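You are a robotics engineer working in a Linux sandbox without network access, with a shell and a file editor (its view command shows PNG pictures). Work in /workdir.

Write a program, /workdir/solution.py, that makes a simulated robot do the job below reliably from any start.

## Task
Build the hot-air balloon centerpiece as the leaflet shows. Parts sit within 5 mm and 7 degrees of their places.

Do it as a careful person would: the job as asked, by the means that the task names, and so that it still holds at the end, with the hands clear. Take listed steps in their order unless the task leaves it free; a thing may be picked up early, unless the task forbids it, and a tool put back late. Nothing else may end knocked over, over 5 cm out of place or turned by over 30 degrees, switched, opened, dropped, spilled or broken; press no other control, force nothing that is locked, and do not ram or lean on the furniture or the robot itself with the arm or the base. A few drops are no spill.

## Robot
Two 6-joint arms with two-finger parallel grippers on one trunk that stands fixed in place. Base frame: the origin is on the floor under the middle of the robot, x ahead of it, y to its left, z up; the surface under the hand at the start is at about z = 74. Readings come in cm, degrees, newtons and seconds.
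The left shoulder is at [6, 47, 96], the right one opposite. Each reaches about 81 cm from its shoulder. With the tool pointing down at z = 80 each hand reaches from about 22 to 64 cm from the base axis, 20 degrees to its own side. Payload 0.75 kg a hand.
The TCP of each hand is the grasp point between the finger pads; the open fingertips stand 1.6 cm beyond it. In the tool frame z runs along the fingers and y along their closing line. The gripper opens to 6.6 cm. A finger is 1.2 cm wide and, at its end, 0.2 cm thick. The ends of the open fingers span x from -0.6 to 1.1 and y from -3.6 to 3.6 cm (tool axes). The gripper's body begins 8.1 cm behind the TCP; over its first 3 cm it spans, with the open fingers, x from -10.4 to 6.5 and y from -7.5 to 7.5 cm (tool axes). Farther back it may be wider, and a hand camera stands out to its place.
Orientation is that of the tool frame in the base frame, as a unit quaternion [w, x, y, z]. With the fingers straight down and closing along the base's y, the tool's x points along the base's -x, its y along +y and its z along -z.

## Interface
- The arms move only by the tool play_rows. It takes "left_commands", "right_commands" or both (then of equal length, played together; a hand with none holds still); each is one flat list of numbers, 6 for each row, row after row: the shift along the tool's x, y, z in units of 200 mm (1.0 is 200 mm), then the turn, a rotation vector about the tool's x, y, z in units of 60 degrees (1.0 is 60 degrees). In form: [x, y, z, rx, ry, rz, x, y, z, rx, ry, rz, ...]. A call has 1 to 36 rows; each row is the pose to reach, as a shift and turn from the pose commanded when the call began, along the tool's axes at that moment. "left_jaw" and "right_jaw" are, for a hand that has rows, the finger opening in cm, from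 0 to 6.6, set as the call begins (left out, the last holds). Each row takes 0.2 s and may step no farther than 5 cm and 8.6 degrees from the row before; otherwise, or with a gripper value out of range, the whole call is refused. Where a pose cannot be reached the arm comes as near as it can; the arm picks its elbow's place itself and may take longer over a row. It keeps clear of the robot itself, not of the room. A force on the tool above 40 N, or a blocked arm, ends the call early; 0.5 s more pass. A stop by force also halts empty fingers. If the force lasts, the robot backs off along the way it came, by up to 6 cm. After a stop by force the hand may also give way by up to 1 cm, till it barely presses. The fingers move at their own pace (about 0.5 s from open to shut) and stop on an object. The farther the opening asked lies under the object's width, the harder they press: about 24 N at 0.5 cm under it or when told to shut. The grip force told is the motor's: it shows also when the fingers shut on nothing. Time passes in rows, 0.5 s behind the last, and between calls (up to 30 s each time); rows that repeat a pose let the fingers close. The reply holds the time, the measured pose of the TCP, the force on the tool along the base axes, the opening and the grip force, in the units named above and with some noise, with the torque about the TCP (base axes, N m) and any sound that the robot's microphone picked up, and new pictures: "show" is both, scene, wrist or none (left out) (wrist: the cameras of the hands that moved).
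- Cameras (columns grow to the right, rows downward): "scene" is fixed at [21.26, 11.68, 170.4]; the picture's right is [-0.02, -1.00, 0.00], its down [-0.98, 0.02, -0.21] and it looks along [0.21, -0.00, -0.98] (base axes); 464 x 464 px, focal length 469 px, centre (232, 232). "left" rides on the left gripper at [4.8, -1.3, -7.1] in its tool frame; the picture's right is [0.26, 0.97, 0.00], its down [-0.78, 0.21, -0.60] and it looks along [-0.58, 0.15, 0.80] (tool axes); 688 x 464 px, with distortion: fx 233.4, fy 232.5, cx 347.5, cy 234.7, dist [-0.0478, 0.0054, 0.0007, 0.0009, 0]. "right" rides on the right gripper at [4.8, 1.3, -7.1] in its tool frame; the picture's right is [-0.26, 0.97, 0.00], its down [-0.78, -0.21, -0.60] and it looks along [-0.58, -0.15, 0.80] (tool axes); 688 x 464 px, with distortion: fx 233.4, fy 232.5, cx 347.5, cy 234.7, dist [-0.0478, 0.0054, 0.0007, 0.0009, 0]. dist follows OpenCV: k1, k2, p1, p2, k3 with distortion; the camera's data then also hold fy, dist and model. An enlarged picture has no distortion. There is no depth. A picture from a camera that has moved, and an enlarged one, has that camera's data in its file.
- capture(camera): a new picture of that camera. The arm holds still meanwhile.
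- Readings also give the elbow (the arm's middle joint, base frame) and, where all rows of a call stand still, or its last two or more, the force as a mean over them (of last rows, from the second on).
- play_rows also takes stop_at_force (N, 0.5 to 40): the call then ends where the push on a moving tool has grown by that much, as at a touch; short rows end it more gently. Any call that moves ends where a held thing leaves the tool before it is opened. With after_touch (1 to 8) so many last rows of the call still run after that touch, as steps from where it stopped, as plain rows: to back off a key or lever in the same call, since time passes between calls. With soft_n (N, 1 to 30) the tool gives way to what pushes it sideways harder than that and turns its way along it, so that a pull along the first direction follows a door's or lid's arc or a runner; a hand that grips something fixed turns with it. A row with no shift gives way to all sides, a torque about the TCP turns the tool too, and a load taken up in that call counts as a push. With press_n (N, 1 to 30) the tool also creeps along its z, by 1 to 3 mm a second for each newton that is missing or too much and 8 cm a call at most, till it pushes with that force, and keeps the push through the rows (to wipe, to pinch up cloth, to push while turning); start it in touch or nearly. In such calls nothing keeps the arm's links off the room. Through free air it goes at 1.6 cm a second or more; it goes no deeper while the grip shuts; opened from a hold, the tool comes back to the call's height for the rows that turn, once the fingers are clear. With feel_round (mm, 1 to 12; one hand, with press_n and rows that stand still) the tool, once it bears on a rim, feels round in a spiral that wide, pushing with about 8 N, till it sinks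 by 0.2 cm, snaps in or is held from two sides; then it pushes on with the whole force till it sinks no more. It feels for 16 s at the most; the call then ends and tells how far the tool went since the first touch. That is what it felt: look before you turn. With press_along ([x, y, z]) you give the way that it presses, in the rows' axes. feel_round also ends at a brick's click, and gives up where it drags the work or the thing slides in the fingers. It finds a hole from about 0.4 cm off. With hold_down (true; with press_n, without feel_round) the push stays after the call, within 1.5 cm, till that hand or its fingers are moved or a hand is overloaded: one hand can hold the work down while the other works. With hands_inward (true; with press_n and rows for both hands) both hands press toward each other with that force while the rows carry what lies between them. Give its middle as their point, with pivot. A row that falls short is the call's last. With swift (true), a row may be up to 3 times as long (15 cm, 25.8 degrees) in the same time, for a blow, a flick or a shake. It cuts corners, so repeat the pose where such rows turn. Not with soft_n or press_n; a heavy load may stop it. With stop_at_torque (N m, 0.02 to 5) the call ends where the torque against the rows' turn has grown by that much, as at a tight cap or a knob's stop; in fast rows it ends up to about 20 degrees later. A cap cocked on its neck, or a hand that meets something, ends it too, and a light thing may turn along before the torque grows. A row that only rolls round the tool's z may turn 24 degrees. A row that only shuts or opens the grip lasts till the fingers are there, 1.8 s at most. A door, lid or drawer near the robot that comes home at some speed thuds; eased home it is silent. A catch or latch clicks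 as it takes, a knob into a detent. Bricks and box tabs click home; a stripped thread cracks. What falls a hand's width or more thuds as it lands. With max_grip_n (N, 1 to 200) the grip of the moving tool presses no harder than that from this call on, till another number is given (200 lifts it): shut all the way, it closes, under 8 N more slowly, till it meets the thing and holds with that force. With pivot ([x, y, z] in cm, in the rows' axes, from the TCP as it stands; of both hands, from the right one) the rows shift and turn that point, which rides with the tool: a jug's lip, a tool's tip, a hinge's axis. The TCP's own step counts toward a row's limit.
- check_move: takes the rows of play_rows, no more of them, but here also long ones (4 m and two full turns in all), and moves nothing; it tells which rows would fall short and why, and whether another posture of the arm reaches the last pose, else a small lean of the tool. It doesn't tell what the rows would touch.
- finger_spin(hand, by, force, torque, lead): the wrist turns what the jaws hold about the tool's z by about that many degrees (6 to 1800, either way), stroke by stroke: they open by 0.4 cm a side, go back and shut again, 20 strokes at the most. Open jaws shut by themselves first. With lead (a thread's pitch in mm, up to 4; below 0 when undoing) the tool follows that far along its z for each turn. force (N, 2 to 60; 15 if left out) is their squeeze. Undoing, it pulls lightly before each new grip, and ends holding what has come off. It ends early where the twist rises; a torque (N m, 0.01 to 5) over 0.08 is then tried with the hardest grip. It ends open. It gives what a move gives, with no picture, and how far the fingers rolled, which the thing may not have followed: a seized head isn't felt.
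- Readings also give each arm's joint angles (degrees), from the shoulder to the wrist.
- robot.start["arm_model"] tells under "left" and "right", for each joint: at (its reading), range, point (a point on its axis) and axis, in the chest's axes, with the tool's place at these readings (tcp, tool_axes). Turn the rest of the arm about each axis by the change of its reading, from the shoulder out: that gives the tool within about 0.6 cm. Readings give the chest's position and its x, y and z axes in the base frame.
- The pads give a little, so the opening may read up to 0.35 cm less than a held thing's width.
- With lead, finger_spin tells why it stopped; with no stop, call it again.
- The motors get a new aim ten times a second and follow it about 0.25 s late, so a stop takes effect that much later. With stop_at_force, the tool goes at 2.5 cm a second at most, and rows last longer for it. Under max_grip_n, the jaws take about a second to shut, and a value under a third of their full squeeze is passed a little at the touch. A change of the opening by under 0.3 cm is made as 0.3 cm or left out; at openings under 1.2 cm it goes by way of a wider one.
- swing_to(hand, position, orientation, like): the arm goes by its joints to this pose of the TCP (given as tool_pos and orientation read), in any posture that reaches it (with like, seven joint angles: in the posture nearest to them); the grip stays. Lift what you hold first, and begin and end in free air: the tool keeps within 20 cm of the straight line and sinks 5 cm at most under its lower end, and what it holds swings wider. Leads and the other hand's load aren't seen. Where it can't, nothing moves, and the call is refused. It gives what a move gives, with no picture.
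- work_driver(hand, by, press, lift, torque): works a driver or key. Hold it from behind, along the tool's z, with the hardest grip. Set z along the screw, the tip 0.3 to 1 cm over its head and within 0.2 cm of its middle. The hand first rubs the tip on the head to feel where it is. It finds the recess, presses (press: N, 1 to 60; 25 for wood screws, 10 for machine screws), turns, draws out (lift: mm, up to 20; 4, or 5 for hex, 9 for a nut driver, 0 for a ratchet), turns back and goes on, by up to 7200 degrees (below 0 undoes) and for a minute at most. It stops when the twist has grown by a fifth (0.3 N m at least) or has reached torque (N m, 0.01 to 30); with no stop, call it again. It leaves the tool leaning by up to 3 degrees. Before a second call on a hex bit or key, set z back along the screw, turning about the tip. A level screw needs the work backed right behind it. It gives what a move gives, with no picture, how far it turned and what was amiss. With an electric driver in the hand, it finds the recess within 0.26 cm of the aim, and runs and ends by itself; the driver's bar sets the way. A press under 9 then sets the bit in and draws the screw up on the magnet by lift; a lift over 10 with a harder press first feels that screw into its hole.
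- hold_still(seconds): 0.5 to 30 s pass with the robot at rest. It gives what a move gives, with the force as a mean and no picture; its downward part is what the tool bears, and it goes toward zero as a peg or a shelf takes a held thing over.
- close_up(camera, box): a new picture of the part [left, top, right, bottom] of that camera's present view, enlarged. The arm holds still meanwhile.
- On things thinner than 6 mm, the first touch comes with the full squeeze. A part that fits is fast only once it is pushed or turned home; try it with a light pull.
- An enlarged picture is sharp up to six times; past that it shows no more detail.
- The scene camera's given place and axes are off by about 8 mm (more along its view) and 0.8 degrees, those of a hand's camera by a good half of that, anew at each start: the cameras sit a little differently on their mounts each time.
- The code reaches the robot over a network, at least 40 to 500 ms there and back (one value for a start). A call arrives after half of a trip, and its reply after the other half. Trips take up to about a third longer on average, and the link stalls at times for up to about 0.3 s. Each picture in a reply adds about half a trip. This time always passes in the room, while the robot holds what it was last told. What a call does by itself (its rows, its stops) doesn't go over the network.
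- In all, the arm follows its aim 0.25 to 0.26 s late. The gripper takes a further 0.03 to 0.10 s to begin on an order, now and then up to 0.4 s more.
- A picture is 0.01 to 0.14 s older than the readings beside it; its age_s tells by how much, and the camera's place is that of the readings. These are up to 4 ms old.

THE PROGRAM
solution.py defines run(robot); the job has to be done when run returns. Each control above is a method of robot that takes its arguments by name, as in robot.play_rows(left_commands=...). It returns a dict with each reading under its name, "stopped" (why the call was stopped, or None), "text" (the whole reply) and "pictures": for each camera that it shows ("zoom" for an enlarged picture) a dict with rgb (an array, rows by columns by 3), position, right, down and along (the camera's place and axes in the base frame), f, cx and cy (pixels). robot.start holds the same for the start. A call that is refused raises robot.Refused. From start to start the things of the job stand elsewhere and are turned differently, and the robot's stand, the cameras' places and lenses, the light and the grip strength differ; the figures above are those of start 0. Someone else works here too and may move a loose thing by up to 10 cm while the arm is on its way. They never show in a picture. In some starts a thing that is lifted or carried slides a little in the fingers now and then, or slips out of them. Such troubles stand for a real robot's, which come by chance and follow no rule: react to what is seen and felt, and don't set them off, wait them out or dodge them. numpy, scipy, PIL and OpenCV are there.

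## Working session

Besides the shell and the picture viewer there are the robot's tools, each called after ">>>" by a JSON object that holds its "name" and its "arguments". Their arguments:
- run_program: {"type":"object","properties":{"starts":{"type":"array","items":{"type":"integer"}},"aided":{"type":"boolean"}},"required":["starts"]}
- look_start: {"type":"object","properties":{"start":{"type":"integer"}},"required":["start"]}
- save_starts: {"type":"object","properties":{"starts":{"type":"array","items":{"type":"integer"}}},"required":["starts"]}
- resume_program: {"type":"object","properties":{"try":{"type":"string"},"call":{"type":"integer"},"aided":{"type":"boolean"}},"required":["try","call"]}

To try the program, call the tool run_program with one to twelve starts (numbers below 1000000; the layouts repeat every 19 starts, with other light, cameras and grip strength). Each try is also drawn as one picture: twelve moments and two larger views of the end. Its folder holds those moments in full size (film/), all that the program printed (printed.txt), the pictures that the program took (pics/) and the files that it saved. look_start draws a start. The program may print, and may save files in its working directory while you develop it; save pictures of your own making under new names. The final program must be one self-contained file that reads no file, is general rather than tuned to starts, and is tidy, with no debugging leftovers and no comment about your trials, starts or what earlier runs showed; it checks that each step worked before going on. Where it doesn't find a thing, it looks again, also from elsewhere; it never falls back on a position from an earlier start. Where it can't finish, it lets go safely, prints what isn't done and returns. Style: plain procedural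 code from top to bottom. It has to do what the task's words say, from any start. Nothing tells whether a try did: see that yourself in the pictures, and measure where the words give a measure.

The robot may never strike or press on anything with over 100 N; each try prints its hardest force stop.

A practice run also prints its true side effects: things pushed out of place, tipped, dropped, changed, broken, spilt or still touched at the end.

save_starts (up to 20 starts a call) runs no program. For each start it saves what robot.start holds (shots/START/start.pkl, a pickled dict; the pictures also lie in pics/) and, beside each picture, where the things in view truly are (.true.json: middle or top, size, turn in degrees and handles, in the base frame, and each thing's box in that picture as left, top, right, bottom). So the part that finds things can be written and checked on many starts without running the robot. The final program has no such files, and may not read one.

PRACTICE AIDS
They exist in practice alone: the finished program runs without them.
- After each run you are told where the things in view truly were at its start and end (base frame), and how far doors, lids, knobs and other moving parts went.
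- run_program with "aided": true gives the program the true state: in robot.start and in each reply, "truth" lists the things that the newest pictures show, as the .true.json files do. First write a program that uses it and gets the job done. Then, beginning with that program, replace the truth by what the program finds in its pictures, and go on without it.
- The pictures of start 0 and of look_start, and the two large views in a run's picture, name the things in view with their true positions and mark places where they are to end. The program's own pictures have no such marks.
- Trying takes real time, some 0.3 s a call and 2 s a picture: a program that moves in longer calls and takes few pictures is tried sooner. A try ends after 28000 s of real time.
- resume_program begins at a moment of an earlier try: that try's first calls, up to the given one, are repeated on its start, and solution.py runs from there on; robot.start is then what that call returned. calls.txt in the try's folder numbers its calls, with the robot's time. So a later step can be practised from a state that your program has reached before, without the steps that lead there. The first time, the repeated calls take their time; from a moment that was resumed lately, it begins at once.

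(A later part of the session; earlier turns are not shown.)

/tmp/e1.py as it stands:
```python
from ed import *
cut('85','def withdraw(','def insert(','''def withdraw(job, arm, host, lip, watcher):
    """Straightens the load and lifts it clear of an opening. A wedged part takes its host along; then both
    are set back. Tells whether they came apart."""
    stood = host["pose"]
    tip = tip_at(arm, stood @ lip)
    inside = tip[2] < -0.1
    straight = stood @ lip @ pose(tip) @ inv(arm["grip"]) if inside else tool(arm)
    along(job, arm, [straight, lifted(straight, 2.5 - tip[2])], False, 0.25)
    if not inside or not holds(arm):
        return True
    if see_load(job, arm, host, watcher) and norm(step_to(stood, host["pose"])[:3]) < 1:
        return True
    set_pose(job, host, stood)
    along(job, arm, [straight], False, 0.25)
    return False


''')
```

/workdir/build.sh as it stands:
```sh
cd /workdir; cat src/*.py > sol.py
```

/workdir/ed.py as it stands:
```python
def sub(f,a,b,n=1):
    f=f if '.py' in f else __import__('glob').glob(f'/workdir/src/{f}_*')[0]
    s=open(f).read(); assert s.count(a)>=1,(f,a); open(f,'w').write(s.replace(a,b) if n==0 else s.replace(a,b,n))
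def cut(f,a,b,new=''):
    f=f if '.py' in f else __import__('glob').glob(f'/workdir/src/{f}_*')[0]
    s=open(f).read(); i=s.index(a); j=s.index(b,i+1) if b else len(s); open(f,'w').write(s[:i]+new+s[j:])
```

```bash
cd /workdir; cat src/10_base.py src/20_arm.py src/30_move.py src/35_room.py
```

```text
from itertools import islice, product

import cv2
import numpy as np
from scipy.spatial.distance import cdist
from scipy.spatial.transform import Rotation

TABLE = 74.0
UP = np.array([0.0, 0.0, 1.0])
SIDES = ("left", "right")


# ---------------------------------------------------------------- poses

def rotation(vector):
    """The rotation matrix of a rotation vector in degrees."""
    return cv2.Rodrigues(np.radians(np.array(vector, float)))[0]


def pose(place=(0, 0, 0), turn=(0, 0, 0)):
    T = np.eye(4)
    T[:3, :3] = rotation(turn)
    T[:3, 3] = place
    return T


def inv(T):
    return np.linalg.inv(T)


def apply(T, points):
    return np.asarray(points, float) @ T[:3, :3].T + T[:3, 3]


def nudged(T, step):
    """T shifted by step[:3] and turned about its own origin by step[3:], in base axes."""
    N = T.copy()
    N[:3, 3] += step[:3]
    if len(step) > 3:
        N[:3, :3] = rotation(step[3:6]) @ T[:3, :3]
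    return N


def step_to(A, B):
    """The step for which nudged(A, step) is B."""
    R = B[:3, :3] @ A[:3, :3].T
    axis = np.array([R[2, 1] - R[1, 2], R[0, 2] - R[2, 0], R[1, 0] - R[0, 1]]) / 2
    sine, cosine = norm(axis), (np.trace(R) - 1) / 2
    if sine < 1e-6 and cosine < 0:
        turn = cv2.Rodrigues(R)[0].ravel()
    else:
        turn = axis * np.arctan2(sine, cosine) / max(sine, 1e-12)
    return np.r_[B[:3, 3] - A[:3, 3], np.degrees(turn)]


def norm(v):
    return np.linalg.norm(v, axis=-1)


def unit(v):
    return v / (norm(v)[..., None] + 1e-12)


def wrap(angle, period=360.0):
    return (angle + period / 2) % period - period / 2


def yaw_of(T):
    return np.degrees(np.arctan2(T[1, 0] - T[0, 1], T[0, 0] + T[1, 1]))


def tilt_of(T):
    return np.degrees(np.arccos(np.clip(T[2, 2], -1, 1)))


def levelled(T):
    return pose(T[:3, 3], (0, 0, yaw_of(T)))


def turned(T, angle):
    return nudged(T, (0, 0, 0, 0, 0, angle))


def lifted(T, height):
    return nudged(T, height * UP)


def slopes(function, x, steps):
    """The value of a function at x and its Jacobian by forward differences."""
    value = function(x)
    columns = [(function(x + h * e) - value) / h for h, e in zip(steps, np.eye(len(x)))]
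    return value, np.array(columns).T


# ---------------------------------------------------------------- arm geometry

JOINTS = [0, 1, 3, 4, 5, 6]
WRIST_TO_TOOL = np.array([[0.0, 0, 1], [0, 1, 0], [-1, 0, 0]])


def about(axis, angle):
    c, s = np.cos(angle), np.sin(angle)
    if axis == "x":
        return np.array([[1, 0, 0], [0, c, -s], [0, s, c]])
    if axis == "y":
        return np.array([[c, 0, s], [0, 1, 0], [-s, 0, c]])
    return np.array([[c, -s, 0], [s, c, 0], [0, 0, 1]])


def make_arm(start, side):
    model = start["arm_model"][side]
    shoulder, elbow, wrist = (np.array(model["point"][i]) for i in (1, 3, 5))
    mirror = model["axis"][0][2]
    at = np.array(model["at"])[JOINTS]
    outward = about("z", np.radians(mirror * at[0]))[:, 0]
    upper = elbow - shoulder
    return {
        "side": side,
        "shoulder": shoulder + start["chest position"],
        "links": (norm(upper), norm(wrist - elbow), norm(np.array(model["tcp"]) - wrist)),
        "bend": np.arctan2(upper @ outward, upper[2]) - np.radians(at[1]),
        "signs": np.array([mirror, 1, 1, mirror, 1, mirror]),
        "limits": np.array(model["range"])[JOINTS],
        "errors": np.zeros(15),
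        "sag": np.zeros(6),
        "band": np.array([0.27, 0.7, 0.4, 0.15, 0.15, 0.3]),
        "doubt": np.tile(np.diag([0.3, 0.02]), (6, 1, 1)),
        "load": None,
        "ahead": [],
    }


def forward(arm, q):
    """The pose of the TCP that the motors report at the joint angles q."""
    a = np.radians(q * arm["signs"])
    upper, fore, hand = arm["links"]
    R = about("z", a[0])
    place = arm["shoulder"] + R @ about("y", a[1] + arm["bend"])[:, 2] * upper
    R = R @ about("y", a[1] + a[2] - np.pi / 2)
    place = place + R[:, 0] * fore
    R = R @ about("x", a[3]) @ about("y", a[4]) @ about("x", a[5])
    T = np.eye(4)
    T[:3, :3] = R @ WRIST_TO_TOOL
    T[:3, 3] = place + R[:, 0] * hand
    return T


def backward(arm, T):
    """The joint angles for a reported pose; out of reach, the arm is stretched toward it."""
    upper, fore, hand = arm["links"]
    wrist = T[:3, 3] - hand * T[:3, 2] - arm["shoulder"]
    span = np.clip(norm(wrist), 5.0, upper + fore - 0.07)
    slope = np.arctan2(norm(wrist[:2]), wrist[2])
    first = slope - np.arccos(min(1, (upper ** 2 + span ** 2 - fore ** 2) / (2 * upper * span)))
    second = slope + np.arccos(min(1, (fore ** 2 + span ** 2 - upper ** 2) / (2 * fore * span)))
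    waist = np.arctan2(wrist[1], wrist[0])
    M = (about("z", waist) @ about("y", second - np.pi / 2)).T @ T[:3, :3] @ WRIST_TO_TOOL.T
    a = [waist, first - arm["bend"], second - first + arm["bend"], np.arctan2(M[1, 0], -M[2, 0]),
         np.arccos(np.clip(M[0, 0], -1, 1)), np.arctan2(M[0, 1], M[0, 2])]
    return np.degrees(a) * arm["signs"]


def true_tool(arm, q, errors=None):
    """Where the TCP truly is. The errors are six joint offsets, a base shift and the camera's mount."""
    errors = arm["errors"] if errors is None else errors
    return nudged(forward(arm, q + errors[:6]), errors[6:9])


def camera_on_tool(arm, errors=None):
    errors = arm["errors"] if errors is None else errors
    return pose(errors[9:12], errors[12:15]) @ arm["camera"]


def tool(arm):
    return true_tool(arm, arm["q"])


def joints_for(arm, T):
    return backward(arm, nudged(T, -arm["errors"][6:9])) - arm["errors"][:6]


def ease(arm, q):
    """How many degrees a posture keeps from the joint limits and from a stretched elbow or wrist."""
    low, high = arm["limits"].T
    return min((q - low).min() - 2, (high - q).min() - 2, q[2] - 24, q[4] - 8, 130 - abs(q[3]))


# ---------------------------------------------------------------- moving against the joints' friction

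def take_readings(arm, reply):
    """Refines the coarsely rounded joint angles with the finely read place of the TCP."""
    q = np.array(reply[arm["side"] + "_joint angles"])[JOINTS]
    place, J = slopes(lambda x: forward(arm, x)[:3, 3], q, [0.01] * 6)
    miss = reply[arm["side"] + "_tool_pos"] - place
    arm["q"] = q + J.T @ np.linalg.solve(J @ J.T + 0.02 * np.eye(3), miss)
    arm["gap"] = reply[arm["side"] + "_finger_gap"]


def note_reply(job, reply):
    job["reply"] = reply
    for arm in job["arms"].values():
        take_readings(arm, reply)


def start_afresh(job, arm):
    """Commands the pose that the arm is in, after rows that it could not follow."""
    side = arm["side"]
    place, turn, angles = (job["reply"][side + key] for key in ("_tool_pos", "_orientation", "_joint angles"))
    arm["command"] = pose(place, Rotation.from_quat(np.roll(turn, -1)).as_rotvec(degrees=True))
    arm["doubt"][:, 0, 0] += 0.3
    if not job["reply"]["stopped"]:
        try:
            note_reply(job, job["robot"].swing_to(hand=side, position=place, orientation=turn, like=angles))
        except job["robot"].Refused:
            pass


def play(job, arm, aims, **options):
    """Plays joint aims as rows, in as many calls as it takes. Tells why it was stopped, if it was."""
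    side, poses = arm["side"], []
    last = backward(arm, arm["command"])
    for aim in np.clip(aims, arm["limits"][:, 0] + (1, 1, 19, 1, 1, 1), arm["limits"][:, 1] - 1):
        step = step_to(forward(arm, last), forward(arm, aim))
        count = int(max(norm(step[:3]) / 3.6, norm(step[3:]) / 7.0)) + 1
        poses += [forward(arm, last + (aim - last) * (k + 1) / count) for k in range(count)]
        last = aim
    while poses:
        rows, origin = [], inv(arm["command"])
        while poses and len(rows) < 36 and (not rows or norm(rows[-1][3:]) < 2.5):
            arm["command"] = poses.pop(0)
            rows.append(step_to(np.eye(4), origin @ arm["command"]) / [20, 20, 20, 60, 60, 60])
        options[side + "_commands"] = np.ravel(rows).tolist()
        reply = job["robot"].play_rows(**options)
        options.pop(side + "_jaw", None)
        note_reply(job, reply)
        if reply["stopped"] or "out of reach" in reply["text"]:
            start_afresh(job, arm)
            return reply["stopped"] or "out of reach"
    return None


def learn_friction(arm, aim, way, travel):
    """Updates each joint's sag and dead band from where it came to rest."""
    for j in range(6):
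        P = arm["doubt"][j] + np.diag([2e-3, 2e-5]) * (1 + abs(travel[j]))
        miss = arm["q"][j] - (aim[j] + arm["sag"][j] - way[j] * arm["band"][j])
        if travel[j] * way[j] > 0.08 or miss * way[j] < 0:
            H = np.array([1.0, -way[j]])
            gain = P @ H / (H @ P @ H + 0.012 + 0.002 * abs(travel[j]))
            arm["sag"][j] += gain[0] * miss
            arm["band"][j] = np.clip(arm["band"][j] + gain[1] * miss, 0.05, 1.3)
            P = P - np.outer(gain, H @ P)
        arm["doubt"][j] = P


def follow(job, arm, path, free=True, **options):
    """Goes through joint angles, leading each joint by its dead band, and ends slack inside it."""
    before = arm["q"]
    reached, way, aims = before, np.zeros(6), []
    for q in path:
        moving = np.abs(q - reached) > 0.02
        way = np.where(moving, np.sign(q - reached), way)
        reached = np.where(moving, q, reached)
        aims.append(q - arm["sag"] + way * arm["band"])
    aim = aims[-1]
    stopped = play(job, arm, aims + [aim, aim, path[-1] - arm["sag"]], **options)
    if free and not stopped:
        learn_friction(arm, aim, way, (arm["q"] - before) * (np.sign(path[-1] - before) == way))
    return stopped


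# ---------------------------------------------------------------- keeping clear
# The arms are covered with balls (x, y, z, radius). A thing is covered with upright blocks
# (middle, half sizes, corner radius) in its own frame.

FINGER_BALLS = np.array([(0.3 + way * x, y, z, r) for way in (1, -1) for x, y, z, r in [
    (0.28, 0.15, 1.3, 0.28), (0.45, 0.33, 0.7, 0.38), (0.65, 0.55, -0.1, 0.52), (0.85, 0.85, -1.2, 0.75),
    (1.15, 1.25, -2.7, 1.05), (1.55, 1.7, -4.8, 1.45), (1.5, 1.8, -7.0, 1.6)]])
BODY_BALLS = np.array([(x, y, -9.8, 2.1) for x in (-1.3, 1.3) for y in (-6, -3, 0, 3, 6)] + [
    (4.9, -1.2, -8.0, 1.7), (4.9, 1.2, -8.0, 1.7), (-4.5, 0, -11, 2.9), (-8, -1.2, -11, 2.9), (-8, 1.2, -11, 2.9),
    (-6, 0, -14.5, 3.0), (-10, 0, -13.5, 3.3), (0, 0, -13.5, 4.0), (0, 0, -17, 4.0), (0, 0, -20.5, 4.0)])


def hand_balls(gap):
    finger = FINGER_BALLS + (0, gap / 2, 0, 0)
    return np.vstack([finger, finger * (1, -1, 1, 1), BODY_BALLS])


def surface(blocks):
    """Points all over some blocks."""
    a = np.arange(12) * np.pi / 6 + np.pi / 4
    return np.array([(*(block[:2] + np.sign(way) * (block[3:5] - block[6]) + way * block[6]), z)
                     for block in blocks for way in np.c_[np.cos(a), np.sin(a)]
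                     for z in block[2] + block[5] * np.linspace(-1, 1, int(block[5]) + 2)])


def outline(thing, T=None):
    return apply(thing["pose"] if T is None else T, thing["surface"])


def moved_balls(T, balls):
    return np.c_[apply(T, balls[:, :3]), balls[:, 3]]


def arm_balls(arm, q, gap, load=None):
    T, a = true_tool(arm, q), np.radians(q * arm["signs"])
    wrist = apply(T, (0, 0, -arm["links"][2]))
    elbow = arm["shoulder"] + about("z", a[0]) @ about("y", a[1] + arm["bend"])[:, 2] * arm["links"][0]
    links = np.vstack([np.linspace(wrist, elbow, 7)[1:], np.linspace(elbow, arm["shoulder"], 5)[1:-1]])
    own = hand_balls(gap) if load is None else np.vstack([hand_balls(gap), load])
    return np.vstack([moved_balls(T, own), np.c_[links, [4.5, 3.5, 3.5, 4.5, 6, 6, 5.5, 5.5, 5.5]]])


def distances(things, points):
    """How far points lie from the nearest of these things; below zero is inside."""
    least = np.full(points.shape[:-1], 99.0)
    for thing in things:
        blocks = thing["blocks"]
        out = np.abs(apply(inv(thing["pose"]), points)[..., None, :] - blocks[:, :3]) - blocks[:, 3:6]
        flat = out[..., :2] + blocks[:, 6:]
        out = np.stack([norm(np.maximum(flat, 0)) + np.minimum(flat.max(-1), 0) - blocks[:, 6], out[..., 2]], -1)
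        least = np.minimum(least, (norm(np.maximum(out, 0)) + np.minimum(out.max(-1), 0)).min(-1))
    return least


def known(job):
    return [thing for thing in job["things"].values() if thing["pose"] is not None]


def standing(job, *but):
    """The things that no hand holds."""
    skip = [arm["load"] for arm in job["arms"].values()] + list(but)
    return [thing for thing in known(job) if not any(thing is other for other in skip)]


def other_arm(job, arm):
    return job["arms"][SIDES[arm["side"] == SIDES[0]]]


def load_balls(arm):
    return np.insert(outline(arm["load"], arm["grip"]), 3, 0.2, axis=1) if arm["load"] else None


def claimed_balls(arm):
    """The balls of an arm where it is, and in the postures that it is about to take."""
    return np.vstack([arm_balls(arm, q, arm["gap"]) for q in [arm["q"]] + arm["ahead"]])


def room(job, arm, postures, gap=None, but=(), laden=True):
    """For each posture, how far the arm and its load keep from everything else."""
    load = load_balls(arm) if laden else None
    balls = np.array([arm_balls(arm, q, arm["gap"] if gap is None else gap, load) for q in postures])
    least = (distances(standing(job, *but) + job["room"], balls[..., :3]) - balls[..., 3]).min(1)
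    other = other_arm(job, arm)
    theirs = np.vstack([claimed_balls(other), arm_balls(other, other["q"], other["gap"], load_balls(other))])
    apart = (cdist(balls[..., :3].reshape(-1, 3), theirs[:, :3]) - theirs[:, 3]).min(1).reshape(len(balls), -1)
    return np.minimum(least, (apart - balls[..., 3]).min(1) - 1.5)


def in_sight(eye, points, balls, things):
    """Which of the points the eye sees past these balls and things."""
    rays, length = unit(points - eye), norm(points - eye)
    balls = balls[norm(balls[:, :3] - eye) > balls[:, 3] + 0.3]
    along = np.clip(rays @ (balls[:, :3] - eye).T, 0, length[:, None] - 0.3)
    free = (norm(eye + rays[:, None] * along[..., None] - balls[:, :3]) > balls[:, 3]).all(1)
    back = np.minimum(np.cumsum(np.linspace(0.3, 0.8, 36)), length[:, None])
    return free & (distances(things, points[:, None] - rays[:, None] * back[..., None]) > -0.03).all(1)


def all_balls(job):
    return np.vstack([arm_balls(arm, arm["q"], arm["gap"]) for arm in job["arms"].values()])


def in_steps(corners, size):
    """A way through joint space in steps of at most this many degrees, easing in and out of each leg."""
    path = []
    for a, b in zip(corners, corners[1:]):
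        count = int(np.abs((b - a) * (1, 1, 1, 0.6, 0.6, 0.4)).max() / size * 1.3) + 1
        along = np.arange(1, count + 1) / count
        path += [a + (b - a) * s for s in along - np.sin(2 * np.pi * along) / (8 * np.pi)]
    return path


def raised(arm, q, height):
    """A posture higher up. If the wrist cannot keep the tool's turn there, it stays as it is."""
    higher = joints_for(arm, lifted(true_tool(arm, q), height))
    return higher if ease(arm, higher) >= min(0, ease(arm, q) - 0.1) else np.r_[higher[:3], q[3:]]


def travel(job, arm, goal, **options):
    """Goes to a posture by the simplest way that keeps clear. Tells whether it got there."""
    start, gap = arm["q"], max(arm["gap"], options.get(arm["side"] + "_jaw", 0))
    ends = room(job, arm, [start, goal], gap)
    heights = (0, 3, 6, 10, 15, 21)
    far = norm((forward(arm, goal) - forward(arm, start))[:2, 3]) > 4
    lowest = [arm_balls(arm, q, gap, load_balls(arm))[:, 2].min() for q in (start, goal)]
    rise, fall = (far * max(0, TABLE + 5.5 - height) for height in lowest)
    ways = sorted(((up, down, back) for up in heights for down in heights for back in (0, 10, 20)),
                  key=lambda way: way[0] + way[1] + 1.5 * way[2])
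    best = (-9.0, None)
    for up, down, back in ways:
        corners = [start, raised(arm, start, rise + up), raised(arm, goal, fall + down), goal]
        if back:
            T = true_tool(arm, (corners[1] + corners[2]) / 2)
            corners.insert(2, joints_for(arm, nudged(T, back * unit((arm["shoulder"] - T[:3, 3]) * (1, 1, 0)))))
        if min(ease(arm, q) for q in corners[1:-1]) < min(0, ease(arm, start) - 0.1):
            continue
        corners = [start] + [b for a, b in zip(corners, corners[1:-1]) if np.abs(b - a).max() > 0.1] + [goal]
        path = in_steps(corners, 2.0)
        places = np.array([forward(arm, q)[:3, 3] for q in path])
        wanted = np.min([ends[0] + 0.3 * norm(places - forward(arm, start)[:3, 3]) - 0.2, 2.0 + 0 * places[:, 0],
                         ends[1] + 0.3 * norm(places - places[-1]) - 0.2], 0)
        best = max(best, ((room(job, arm, path, gap) - wanted).min(), corners), key=lambda each: each[0])
        if best[0] >= 0:
            break
    if best[0] < -0.7:
        return False
    return not follow(job, arm, in_steps(best[1], 2.5 if arm["load"] else 4.0), **options)


def bearing(arm, place):
    return np.degrees(np.arctan2(place[1] - arm["shoulder"][1], place[0] - arm["shoulder"][0]))


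def pointing(place, heading, slant=0.0, roll=0.0):
    """A frame whose z points down, slanted toward a heading, and whose x points away from that heading."""
    T = pose(place)
    T[:3, :3] = about("z", np.radians(heading)) @ about("y", np.radians(180 - slant)) @ about("z", np.radians(roll))
    return T


def aim_camera(job, arm, points, heading, slant, distance, roll=0.0, but=()):
    """Brings a hand's camera to where it sees some points well, as near the asked viewpoint as can be."""
    middle, camera = (points.min(0) + points.max(0)) / 2, camera_on_tool(arm)
    options = product((0, 15, -15, 30, -30, 50, -50, 75, -75), (0, 10, -10, 22, 36), (1, 1.25, 1.6),
                      (0, 30, -30, 60, -60, 90, -90, 180), (9, 20, 33))
    options = sorted((abs(turn) / 30 + abs(lean) / 12 + (far - 1) * 4 + abs(spin) / 60 + aside / 60,
                      turn, lean, far, spin, aside) for turn, lean, far, spin, aside in options)
    theirs, rated = claimed_balls(other_arm(job, arm)), []
    for cost, turn, lean, far, spin, aside in options:
        if len(rated) > 3 and cost > min(rated, key=lambda each: each[0])[0]:
            break
        T = pointing(middle, heading + turn, slant + lean, roll + spin) @ pose((0, 0, -distance * far), (0, aside, 0))
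        T = T @ pose(-camera[:3, 3])
        q = joints_for(arm, T)
        if ease(arm, q) < 3 or room(job, arm, [q])[0] < 2.0:
            continue
        local = apply(inv(T @ camera), points)
        framed = (np.abs(local[:, :2]) < local[:, 2:] * (1.2, 0.85)).all(1)
        balls = np.vstack([theirs, arm_balls(arm, q, arm["gap"])])
        seen = in_sight((T @ camera)[:3, 3], points, balls, standing(job, *but))
        rated.append((cost + 10 * (1 - np.mean(framed & seen)) + abs(q[3]) / 90 + abs(q[5]) / 180, q))
    return any(travel(job, arm, q) for _, q in sorted(rated, key=lambda each: each[0])[:4])
```

```bash
cd /workdir; python3 - < /tmp/e1.py; sh build.sh; python3 -c "import sol"; cp sol.py solution.py; cp sol.py tmp/sol_v2.py; grep -n "def withdraw" -A18 solution.py; wc -l solution.py; awk 'length>120' solution.py | wc -l
```

```text
1784:def withdraw(job, arm, host, lip, watcher):
1785-    """Straightens the load and lifts it clear of an opening. A wedged part takes its host along; then both
1786-    are set back. Tells whether they came apart."""
1787-    stood = host["pose"]
1788-    tip = tip_at(arm, stood @ lip)
1789-    inside = tip[2] < -0.1
1790-    straight = stood @ lip @ pose(tip) @ inv(arm["grip"]) if inside else tool(arm)
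1791-    along(job, arm, [straight, lifted(straight, 2.5 - tip[2])], False, 0.25)
1792-    if not inside or not holds(arm):
1793-        return True
1794-    if see_load(job, arm, host, watcher) and norm(step_to(stood, host["pose"])[:3]) < 1:
1795-        return True
1796-    set_pose(job, host, stood)
1797-    along(job, arm, [straight], False, 0.25)
1798-    return False
1799-
1800-
1801-def insert(job, arm, host, seat, depth):
1802-    """Puts the held part into its host and lets go. Tells whether it got that far."""
1949 solution.py
0
```

>>> {"name": "run_program", "arguments": {"starts": [112,113,114,115,116,117,118,119,120,121,122,123]}}

```text
start 112: the program ran to its end; ended at 1195 s after 466 calls; force stops 0; side effects: none; picture: runs/034_start112/film.png
truly, at the start (base frame, cm): wooden balloon basket middle [50.3, 4.2, 76.0], turned -45.0 degrees; yellow mint cup middle [48.5, 16.0, 75.7], turned 67.0 degrees; wide blue straw middle [43.9, 31.6, 79.4], turned -90.0 degrees; wide blue straw middle [49.1, 31.6, 79.4], turned -90.0 degrees; wide blue straw middle [43.9, 26.4, 79.4], turned -90.0 degrees; wide blue straw middle [49.1, 26.4, 79.4], turned -90.0 degrees; white balloon collar middle [33.3, -0.5, 74.9], turned 16.0 degrees; striped paper balloon middle [53.0, -12.5, 81.3], turned -90.0 degrees; gold star topper middle [57.5, 24.8, 77.4], turned -90.0 degrees; small chalkboard middle [57.5, 18.2, 77.9], turned -90.0 degrees
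truly, at the end (base frame, cm): wooden balloon basket middle [33.9, 0.6, 76.0], turned -30.0 degrees; yellow mint cup middle [34.7, 2.3, 77.9], turned 40.0 degrees; wide blue straw middle [33.7, 6.0, 79.8], turned -125.0 degrees; wide blue straw middle [38.6, 3.3, 79.8], turned -124.0 degrees; wide blue straw middle [31.0, 1.2, 79.8], turned -115.0 degrees; wide blue straw middle [35.8, -1.6, 79.8], turned -125.0 degrees; white balloon collar middle [34.8, 2.2, 84.6], turned 60.0 degrees; striped paper balloon middle [34.7, 2.2, 90.9], turned -90.0 degrees; gold star topper middle [34.7, 2.2, 98.7], turned -31.0 degrees; small chalkboard middle [31.6, -3.4, 77.7], turned -31.0 degrees; pink cart wheel middle [34.5, -44.3, 79.1], turned -90.0 degrees; white scalloped rail middle [40.5, -49.5, 76.5], turned -90.0 degrees; pink cart wheel middle [34.5, -54.7, 79.1], turned -90.0 degrees; white cart upright middle [53.0, -45.0, 81.7], turned -90.0 degrees
The centerpiece is built.

start 113: the program ran to its end; ended at 1296 s after 529 calls; force stops 0; side effects: none; picture: runs/034_start113/film.png
truly, at the start (base frame, cm): wooden balloon basket middle [51.7, 3.4, 76.0], turned 111.0 degrees; yellow mint cup middle [44.7, 16.6, 75.7], turned -17.0 degrees; wide blue straw middle [43.9, 31.6, 79.4], turned -90.0 degrees; wide blue straw middle [49.1, 31.6, 79.4], turned -90.0 degrees; wide blue straw middle [43.9, 26.4, 79.4], turned -90.0 degrees; wide blue straw middle [49.1, 26.4, 79.4], turned -90.0 degrees; white balloon collar middle [34.8, -11.9, 74.9], turned 150.0 degrees; striped paper balloon middle [53.0, -12.5, 81.3], turned -90.0 degrees; gold star topper middle [57.5, 24.8, 77.4], turned -90.0 degrees; small chalkboard middle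 [57.5, 18.2, 77.9], turned -90.0 degrees; leaflet middle [76.7, 12.5, 87.3], turned -79.0 degrees; pink cart wheel middle [34.5, -44.3, 79.1], turned -90.0 degrees
truly, at the end (base frame, cm): wooden balloon basket middle [32.3, 1.9, 76.0], turned -28.0 degrees; yellow mint cup middle [33.1, 3.6, 77.9], turned -36.0 degrees; wide blue straw middle [32.0, 7.4, 79.8], turned -140.0 degrees; wide blue straw middle [37.0, 4.8, 79.8], turned -146.0 degrees; wide blue straw middle [29.4, 2.4, 79.8], turned -113.0 degrees; wide blue straw middle [34.4, -0.2, 79.8], turned -113.0 degrees; white balloon collar middle [33.2, 3.6, 84.6], turned 62.0 degrees; striped paper balloon middle [33.3, 3.5, 90.9], turned -89.0 degrees; gold star topper middle [33.3, 3.5, 98.7], turned -28.0 degrees; small chalkboard middle [30.2, -2.2, 77.7], turned -28.0 degrees; pink cart wheel middle [34.5, -44.3, 79.1], turned -90.0 degrees; white scalloped rail middle [40.5, -49.5, 76.5], turned -90.0 degrees
The centerpiece is built.

start 114: the program ran to its end; ended at 1162 s after 463 calls; force stops 0; side effects: none; picture: runs/034_start114/film.png
truly, at the start (base frame, cm): wooden balloon basket middle [34.8, 10.7, 76.0], turned 6.0 degrees; yellow mint cup middle [33.8, 30.9, 75.7], turned 61.0 degrees; wide blue straw middle [43.9, 31.6, 79.4], turned -90.0 degrees; wide blue straw middle [49.1, 31.6, 79.4], turned -90.0 degrees; wide blue straw middle [43.9, 26.4, 79.4], turned -90.0 degrees; wide blue straw middle [49.1, 26.4, 79.4], turned -90.0 degrees; white balloon collar middle [48.8, 0.2, 74.9], turned 168.0 degrees; striped paper balloon middle [53.0, -12.5, 81.3], turned -90.0 degrees; gold star topper middle [57.5, 24.8, 77.4], turned -90.0 degrees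; small chalkboard middle [57.5, 18.2, 77.9], turned -90.0 degrees; leaflet middle [74.8, 11.1, 87.3], turned -78.0 degrees
truly, at the end (base frame, cm): wooden balloon basket middle [33.6, -0.3, 76.0], turned -31.0 degrees; yellow mint cup middle [34.5, 1.3, 77.9], turned 31.0 degrees; wide blue straw middle [33.6, 5.1, 79.8], turned -125.0 degrees; wide blue straw middle [38.4, 2.2, 79.8], turned -126.0 degrees; wide blue straw middle [30.7, 0.3, 79.8], turned -126.0 degrees; wide blue straw middle [35.5, -2.6, 79.8], turned -125.0 degrees; white balloon collar middle [34.5, 1.2, 84.6], turned 149.0 degrees; striped paper balloon middle [34.5, 1.3, 90.9], turned -91.0 degrees; gold star topper middle [34.5, 1.3, 98.7], turned -31.0 degrees; small chalkboard middle [31.2, -4.3, 77.7], turned -31.0 degrees
The centerpiece is built.

start 115: the program ran to its end; ended at 1260 s after 493 calls; force stops 0; side effects: none; picture: runs/034_start115/film.png
truly, at the start (base frame, cm): wooden balloon basket middle [51.8, -1.3, 76.0], turned 145.0 degrees; yellow mint cup middle [37.8, -8.0, 75.7], turned -119.0 degrees; wide blue straw middle [38.9, 26.6, 79.4], turned -90.0 degrees; wide blue straw middle [44.1, 26.6, 79.4], turned -90.0 degrees; wide blue straw middle [38.9, 21.4, 79.4], turned -90.0 degrees; wide blue straw middle [44.1, 21.4, 79.4], turned -90.0 degrees; white balloon collar middle [30.7, 12.3, 74.9], turned 131.0 degrees; striped paper balloon middle [48.0, -17.5, 81.3], turned -90.0 degrees; gold star topper middle [52.5, 19.8, 77.4], turned -90.0 degrees; small chalkboard middle [52.5, 13.2, 77.9], turned -90.0 degrees; leaflet middle [71.0, -0.3, 87.3], turned -91.0 degrees
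truly, at the end (base frame, cm): wooden balloon basket middle [33.3, 0.1, 76.0], turned -29.0 degrees; yellow mint cup middle [34.2, 1.6, 77.9], turned -158.0 degrees; wide blue straw middle [33.1, 5.5, 79.8], turned -123.0 degrees; wide blue straw middle [38.0, 2.8, 79.8], turned -124.0 degrees; wide blue straw middle [30.4, 0.6, 79.8], turned -95.0 degrees; wide blue straw middle [35.3, -2.1, 79.8], turned -95.0 degrees; white balloon collar middle [34.2, 1.7, 84.6], turned 151.0 degrees; striped paper balloon middle [34.3, 1.7, 90.9], turned -89.0 degrees; gold star topper middle [34.3, 1.7, 98.7], turned -29.0 degrees; small chalkboard middle [31.1, -4.0, 77.7], turned -29.0 degrees; white cart upright middle [48.0, -50.0, 81.7], turned -90.0 degrees; white scalloped rail middle [35.5, -54.5, 76.5], turned -90.0 degrees
The centerpiece is built.

start 116: the program ran to its end; ended at 1214 s after 452 calls; force stops 0; side effects: none; picture: runs/034_start116/film.png
truly, at the start (base frame, cm): wooden balloon basket middle [32.9, 8.5, 76.0], turned 166.0 degrees; yellow mint cup middle [51.7, 30.6, 75.7], turned 6.0 degrees; wide blue straw middle [38.9, 26.6, 79.4], turned -90.0 degrees; wide blue straw middle [44.1, 26.6, 79.4], turned -90.0 degrees; wide blue straw middle [38.9, 21.4, 79.4], turned -90.0 degrees; wide blue straw middle [44.1, 21.4, 79.4], turned -90.0 degrees; white balloon collar middle [47.7, 0.2, 74.9], turned 138.0 degrees; striped paper balloon middle [48.0, -17.5, 81.3], turned -90.0 degrees; gold star topper middle [52.5, 19.8, 77.4], turned -90.0 degrees; small chalkboard middle [52.5, 13.2, 77.9], turned -90.0 degrees; leaflet middle [74.0, 11.3, 87.3], turned -93.0 degrees
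truly, at the end (base frame, cm): wooden balloon basket middle [33.5, 0.5, 76.0], turned -31.0 degrees; yellow mint cup middle [34.4, 2.2, 77.9], turned -6.0 degrees; wide blue straw middle [33.4, 5.9, 79.8], turned -97.0 degrees; wide blue straw middle [38.3, 3.1, 79.8], turned -123.0 degrees; wide blue straw middle [30.6, 1.1, 79.8], turned -117.0 degrees; wide blue straw middle [35.4, -1.8, 79.8], turned -97.0 degrees; white balloon collar middle [34.4, 2.1, 84.6], turned 149.0 degrees; striped paper balloon middle [34.5, 2.0, 90.9], turned -91.0 degrees; gold star topper middle [34.5, 2.0, 98.7], turned -32.0 degrees; small chalkboard middle [31.1, -3.5, 77.7], turned -31.0 degrees
The centerpiece is built.

start 117: the program ran to its end; ended at 1196 s after 490 calls; force stops 0; side effects: none; picture: runs/034_start117/film.png
truly, at the start (base frame, cm): wooden balloon basket middle [40.9, 12.9, 76.0], turned 53.0 degrees; yellow mint cup middle [35.3, 32.7, 75.7], turned 68.0 degrees; wide blue straw middle [43.9, 31.6, 79.4], turned -90.0 degrees; wide blue straw middle [49.1, 31.6, 79.4], turned -90.0 degrees; wide blue straw middle [43.9, 26.4, 79.4], turned -90.0 degrees; wide blue straw middle [49.1, 26.4, 79.4], turned -90.0 degrees; white balloon collar middle [40.0, -7.9, 74.9], turned -129.0 degrees; striped paper balloon middle [53.0, -12.5, 81.3], turned -90.0 degrees; gold star topper middle [57.5, 24.8, 77.4], turned -90.0 degrees; small chalkboard middle [57.5, 18.2, 77.9], turned -90.0 degrees; leaflet middle [75.7, 10.6, 87.3], turned -74.0 degrees
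truly, at the end (base frame, cm): wooden balloon basket middle [32.0, 0.2, 76.0], turned -30.0 degrees; yellow mint cup middle [32.9, 1.7, 77.9], turned 18.0 degrees; wide blue straw middle [31.9, 5.6, 79.8], turned -126.0 degrees; wide blue straw middle [36.7, 2.8, 79.8], turned -122.0 degrees; wide blue straw middle [29.1, 0.8, 79.8], turned -145.0 degrees; wide blue straw middle [33.9, -2.0, 79.8], turned -147.0 degrees; white balloon collar middle [32.9, 1.8, 84.6], turned -30.0 degrees; striped paper balloon middle [33.0, 1.8, 90.9], turned -91.0 degrees; gold star topper middle [33.0, 1.8, 98.7], turned -31.0 degrees; small chalkboard middle [29.6, -3.8, 77.7], turned -30.0 degrees
The centerpiece is built.

start 118: the program ran to its end; ended at 1267 s after 449 calls; force stops 0; side effects: none; picture: runs/034_start118/film.png
truly, at the start (base frame, cm): wooden balloon basket middle [35.7, 8.7, 76.0], turned 97.0 degrees; yellow mint cup middle [47.8, 0.3, 75.7], turned -152.0 degrees; wide blue straw middle [38.9, 26.6, 79.4], turned -90.0 degrees; wide blue straw middle [44.1, 26.6, 79.4], turned -90.0 degrees; wide blue straw middle [38.9, 21.4, 79.4], turned -90.0 degrees; wide blue straw middle [44.1, 21.4, 79.4], turned -90.0 degrees; white balloon collar middle [34.0, -27.5, 74.9], turned 76.0 degrees; striped paper balloon middle [48.0, -17.5, 81.3], turned -90.0 degrees; gold star topper middle [52.5, 19.8, 77.4], turned -90.0 degrees; small chalkboard middle [52.5, 13.2, 77.9], turned -90.0 degrees; leaflet middle [72.9, 3.0, 87.3], turned -93.0 degrees
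truly, at the end (base frame, cm): wooden balloon basket middle [33.6, 1.3, 76.0], turned -30.0 degrees; yellow mint cup middle [34.4, 2.9, 77.9], turned -172.0 degrees; wide blue straw middle [33.4, 6.7, 79.8], turned -116.0 degrees; wide blue straw middle [38.3, 4.0, 79.8], turned -96.0 degrees; wide blue straw middle [30.7, 1.9, 79.8], turned -116.0 degrees; wide blue straw middle [35.5, -0.9, 79.8], turned -119.0 degrees; white balloon collar middle [34.4, 2.9, 84.6], turned 150.0 degrees; striped paper balloon middle [34.5, 2.9, 90.9], turned -90.0 degrees; gold star topper middle [34.5, 2.8, 98.7], turned -30.0 degrees; small chalkboard middle [31.3, -2.8, 77.7], turned -30.0 degrees; pink cart wheel middle [29.5, -49.3, 79.1], turned -90.0 degrees
The centerpiece is built.

start 119: the program ran to its end; ended at 1055 s after 455 calls; force stops 0; side effects: none; picture: runs/034_start119/film.png
truly, at the start (base frame, cm): wooden balloon basket middle [35.8, 3.2, 76.0], turned -99.0 degrees; yellow mint cup middle [58.8, 18.6, 75.7], turned 1.0 degrees; wide blue straw middle [38.9, 26.6, 79.4], turned -90.0 degrees; wide blue straw middle [44.1, 26.6, 79.4], turned -90.0 degrees; wide blue straw middle [38.9, 21.4, 79.4], turned -90.0 degrees; wide blue straw middle [44.1, 21.4, 79.4], turned -90.0 degrees; white balloon collar middle [35.2, -24.0, 74.9], turned -129.0 degrees; striped paper balloon middle [48.0, -17.5, 81.3], turned -90.0 degrees; gold star topper middle [52.5, 19.8, 77.4], turned -90.0 degrees; small chalkboard middle [52.5, 13.2, 77.9], turned -90.0 degrees
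truly, at the end (base frame, cm): wooden balloon basket middle [33.3, 0.5, 76.0], turned -31.0 degrees; yellow mint cup middle [34.3, 2.1, 77.9], turned -27.0 degrees; wide blue straw middle [33.3, 5.9, 79.8], turned -124.0 degrees; wide blue straw middle [38.1, 3.0, 79.8], turned -124.0 degrees; wide blue straw middle [30.4, 1.2, 79.8], turned -97.0 degrees; wide blue straw middle [35.2, -1.8, 79.8], turned -97.0 degrees; white balloon collar middle [34.3, 2.1, 84.6], turned -31.0 degrees; striped paper balloon middle [34.2, 2.2, 90.9], turned -91.0 degrees; gold star topper middle [34.2, 2.2, 98.7], turned -31.0 degrees; small chalkboard middle [30.9, -3.4, 77.7], turned -32.0 degrees; pink cart wheel middle [29.5, -49.3, 79.1], turned -90.0 degrees
The centerpiece is built.

start 120: the program ran to its end; ended at 1231 s after 459 calls; force stops 0; side effects: none; picture: runs/034_start120/film.png
truly, at the start (base frame, cm): wooden balloon basket middle [39.3, 10.9, 76.0], turned 96.0 degrees; yellow mint cup middle [45.0, 22.2, 75.7], turned -169.0 degrees; wide blue straw middle [38.9, 36.6, 79.4], turned -90.0 degrees; wide blue straw middle [44.1, 36.6, 79.4], turned -90.0 degrees; wide blue straw middle [38.9, 31.4, 79.4], turned -90.0 degrees; wide blue straw middle [44.1, 31.4, 79.4], turned -90.0 degrees; white balloon collar middle [32.1, -6.6, 74.9], turned 143.0 degrees; striped paper balloon middle [48.0, -7.5, 81.3], turned -90.0 degrees; gold star topper middle [52.5, 29.8, 77.4], turned -90.0 degrees; small chalkboard middle [52.5, 23.2, 77.9], turned -90.0 degrees; leaflet middle [69.2, 15.5, 87.3], turned -104.0 degrees
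truly, at the end (base frame, cm): wooden balloon basket middle [33.7, 0.9, 76.0], turned -30.0 degrees; yellow mint cup middle [34.6, 2.6, 77.9], turned 164.0 degrees; wide blue straw middle [33.6, 6.3, 79.8], turned -97.0 degrees; wide blue straw middle [38.4, 3.5, 79.8], turned -124.0 degrees; wide blue straw middle [30.8, 1.4, 79.8], turned -144.0 degrees; wide blue straw middle [35.7, -1.4, 79.8], turned -142.0 degrees; white balloon collar middle [34.6, 2.5, 84.6], turned 150.0 degrees; striped paper balloon middle [34.7, 2.5, 90.9], turned -90.0 degrees; gold star topper middle [34.7, 2.5, 98.7], turned -29.0 degrees; small chalkboard middle [31.4, -3.2, 77.7], turned -30.0 degrees
The centerpiece is built.

start 121: the program ran to its end; ended at 1192 s after 442 calls; force stops 0; side effects: none; picture: runs/034_start121/film.png
truly, at the start (base frame, cm): wooden balloon basket middle [47.2, 22.8, 76.0], turned 180.0 degrees; yellow mint cup middle [49.8, 5.6, 75.7], turned 157.0 degrees; wide blue straw middle [43.9, 36.6, 79.4], turned -90.0 degrees; wide blue straw middle [49.1, 36.6, 79.4], turned -90.0 degrees; wide blue straw middle [43.9, 31.4, 79.4], turned -90.0 degrees; wide blue straw middle [49.1, 31.4, 79.4], turned -90.0 degrees; white balloon collar middle [38.6, -6.3, 74.9], turned 114.0 degrees; striped paper balloon middle [53.0, -7.5, 81.3], turned -90.0 degrees; gold star topper middle [57.5, 29.8, 77.4], turned -90.0 degrees; small chalkboard middle [57.5, 23.2, 77.9], turned -90.0 degrees
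truly, at the end (base frame, cm): wooden balloon basket middle [33.7, 4.7, 76.0], turned -29.0 degrees; yellow mint cup middle [34.7, 6.4, 77.9], turned 152.0 degrees; wide blue straw middle [33.5, 10.1, 79.8], turned -97.0 degrees; wide blue straw middle [38.4, 7.5, 79.8], turned 144.0 degrees; wide blue straw middle [30.8, 5.2, 79.8], turned -146.0 degrees; wide blue straw middle [35.7, 2.5, 79.8], turned -125.0 degrees; white balloon collar middle [34.6, 6.3, 84.6], turned 152.0 degrees; striped paper balloon middle [34.6, 6.4, 90.9], turned -90.0 degrees; gold star topper middle [34.6, 6.3, 98.7], turned -28.0 degrees; small chalkboard middle [31.5, 0.6, 77.7], turned -28.0 degrees; pink cart wheel middle [34.5, -39.3, 79.1], turned -90.0 degrees; white scalloped rail middle [40.5, -44.5, 76.5], turned -90.0 degrees; white cart upright middle [53.0, -40.0, 81.7], turned -90.0 degrees; white scalloped rail middle [46.5, -44.5, 76.5], turned -90.0 degrees
The centerpiece is built.

start 122: the program ran to its end; ended at 1075 s after 470 calls; force stops 0; side effects: none; picture: runs/034_start122/film.png
truly, at the start (base frame, cm): wooden balloon basket middle [46.5, 12.2, 76.0], turned 22.0 degrees; yellow mint cup middle [41.4, -1.4, 75.7], turned -83.0 degrees; wide blue straw middle [43.9, 31.6, 79.4], turned -90.0 degrees; wide blue straw middle [49.1, 31.6, 79.4], turned -90.0 degrees; wide blue straw middle [43.9, 26.4, 79.4], turned -90.0 degrees; wide blue straw middle [49.1, 26.4, 79.4], turned -90.0 degrees; white balloon collar middle [38.0, -12.7, 74.9], turned -45.0 degrees; striped paper balloon middle [53.0, -12.5, 81.3], turned -90.0 degrees; gold star topper middle [57.5, 24.8, 77.4], turned -90.0 degrees; small chalkboard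 middle [57.5, 18.2, 77.9], turned -90.0 degrees
truly, at the end (base frame, cm): wooden balloon basket middle [33.5, 0.0, 76.0], turned -28.0 degrees; yellow mint cup middle [34.3, 1.6, 77.9], turned -104.0 degrees; wide blue straw middle [33.2, 5.5, 79.8], turned -124.0 degrees; wide blue straw middle [38.1, 2.8, 79.8], turned -123.0 degrees; wide blue straw middle [30.6, 0.5, 79.8], turned -144.0 degrees; wide blue straw middle [35.5, -2.1, 79.8], turned -122.0 degrees; white balloon collar middle [34.4, 1.7, 84.6], turned -28.0 degrees; striped paper balloon middle [34.4, 1.7, 90.9], turned -88.0 degrees; gold star topper middle [34.4, 1.7, 98.7], turned -29.0 degrees; small chalkboard middle [31.3, -4.1, 77.7], turned -28.0 degrees; pink cart wheel middle [34.5, -44.3, 79.1], turned -90.0 degrees; white scalloped rail middle [40.5, -49.5, 76.5], turned -90.0 degrees; white cart upright middle [53.0, -45.0, 81.7], turned -90.0 degrees
The centerpiece is built.

start 123: the program ran to its end; ended at 1305 s after 461 calls; force stops 0; side effects: none; picture: runs/034_start123/film.png
truly, at the start (base frame, cm): wooden balloon basket middle [37.5, 4.6, 76.0], turned -97.0 degrees; yellow mint cup middle [48.7, -6.9, 75.7], turned 138.0 degrees; wide blue straw middle [38.9, 26.6, 79.4], turned -90.0 degrees; wide blue straw middle [44.1, 26.6, 79.4], turned -90.0 degrees; wide blue straw middle [38.9, 21.4, 79.4], turned -90.0 degrees; wide blue straw middle [44.1, 21.4, 79.4], turned -90.0 degrees; white balloon collar middle [34.0, -19.9, 74.9], turned -80.0 degrees; striped paper balloon middle [48.0, -17.5, 81.3], turned -90.0 degrees; gold star topper middle [52.5, 19.8, 77.4], turned -90.0 degrees; small chalkboard middle [52.5, 13.2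, 77.9], turned -90.0 degrees
truly, at the end (base frame, cm): wooden balloon basket middle [33.3, 0.3, 76.0], turned -30.0 degrees; yellow mint cup middle [34.3, 2.0, 77.9], turned -121.0 degrees; wide blue straw middle [33.2, 5.8, 79.8], turned -124.0 degrees; wide blue straw middle [38.1, 2.9, 79.8], turned -124.0 degrees; wide blue straw middle [30.4, 0.9, 79.8], turned -97.0 degrees; wide blue straw middle [35.2, -1.9, 79.8], turned -97.0 degrees; white balloon collar middle [34.3, 1.9, 84.6], turned -120.0 degrees; striped paper balloon middle [34.3, 2.0, 90.9], turned -91.0 degrees; gold star topper middle [34.3, 2.0, 98.7], turned -29.0 degrees; small chalkboard middle [31.0, -3.7, 77.7], turned -30.0 degrees; pink cart wheel middle [29.5, -49.3, 79.1], turned -90.0 degrees; white cart upright middle [48.0, -50.0, 81.7], turned -90.0 degrees
The centerpiece is built.
```

View /workdir/runs/034_start121/film.png

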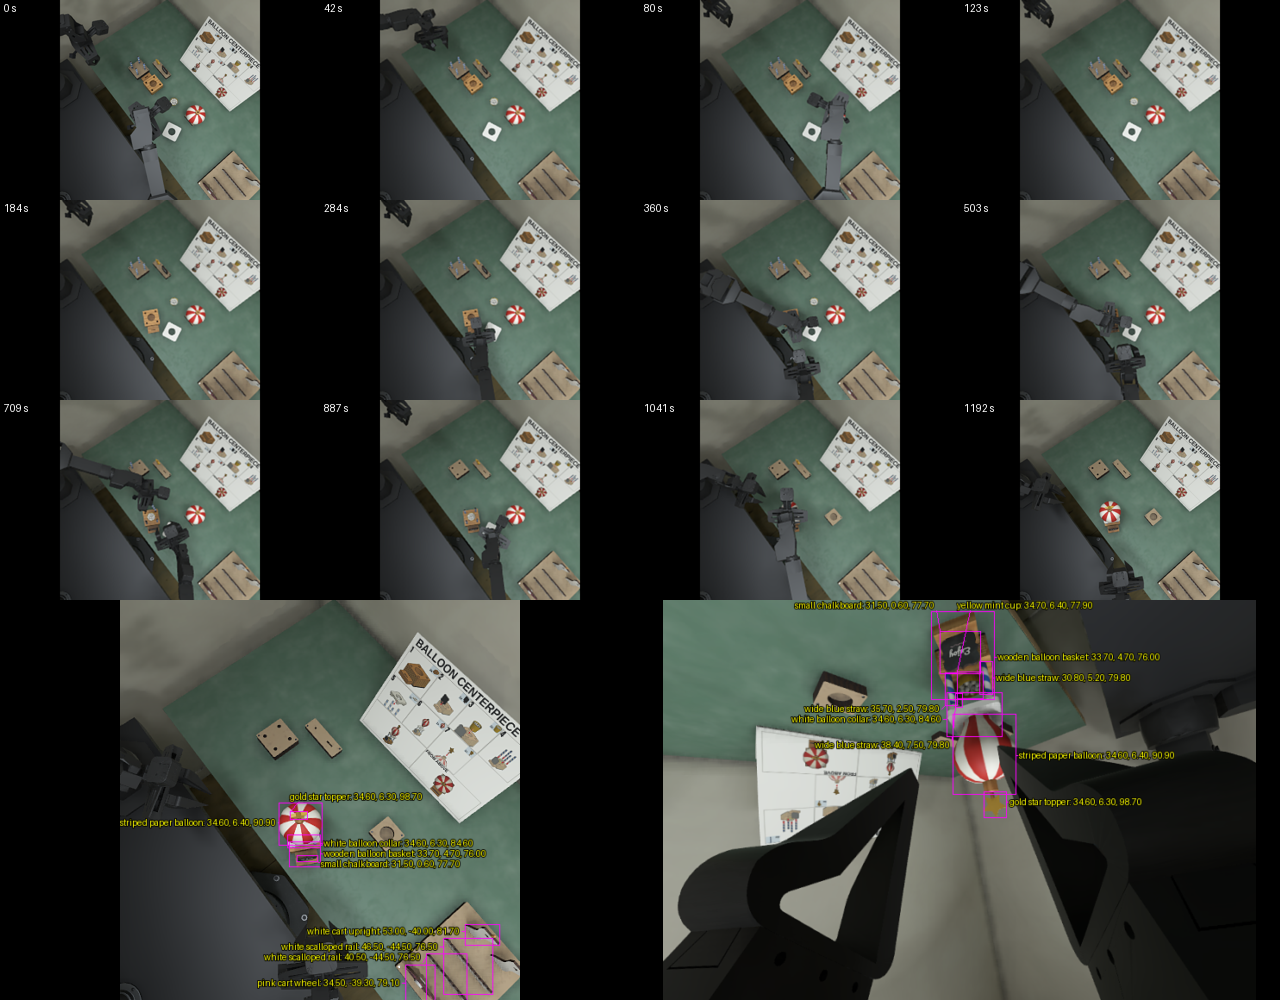

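```bash
cd /workdir; ls runs/034_start121 runs/034_start121/film; ls start0/pics; for s in $(seq 112 123); do echo -n "$s: "; grep -c . runs/034_start$s/calls.txt | tr '\n' ' '; grep -i -E "thud|left the|stopped|refus|out of reach" runs/034_start$s/calls.txt | head -3 | cut -c1-150; echo; done; head -5 runs/034_start121/calls.txt | cut -c1-300
```

```text
runs/034_start121:
calls.txt
film
film.png
pics
printed.txt
solution.py

runs/034_start121/film:
00_0s.png
01_42s.png
02_80s.png
03_123s.png
04_184s.png
05_284s.png
06_360s.png
07_503s.png
08_709s.png
09_887s.png
10_1041s.png
11_1192s.png
000_left.json
000_left.png
000_right.json
000_right.png
000_scene.json
000_scene.png
112: 466 
113: 529 
114: 463 
115: 493 
116: 452 
117: 490 
118: 449 
119: 455 
120: 459 
121: 442 
122: 470 
123: 461 
1 4.0 s play_rows
2 10.8 s play_rows
3 11.2 s close_up
4 12.7 s close_up
5 13.8 s close_up
```

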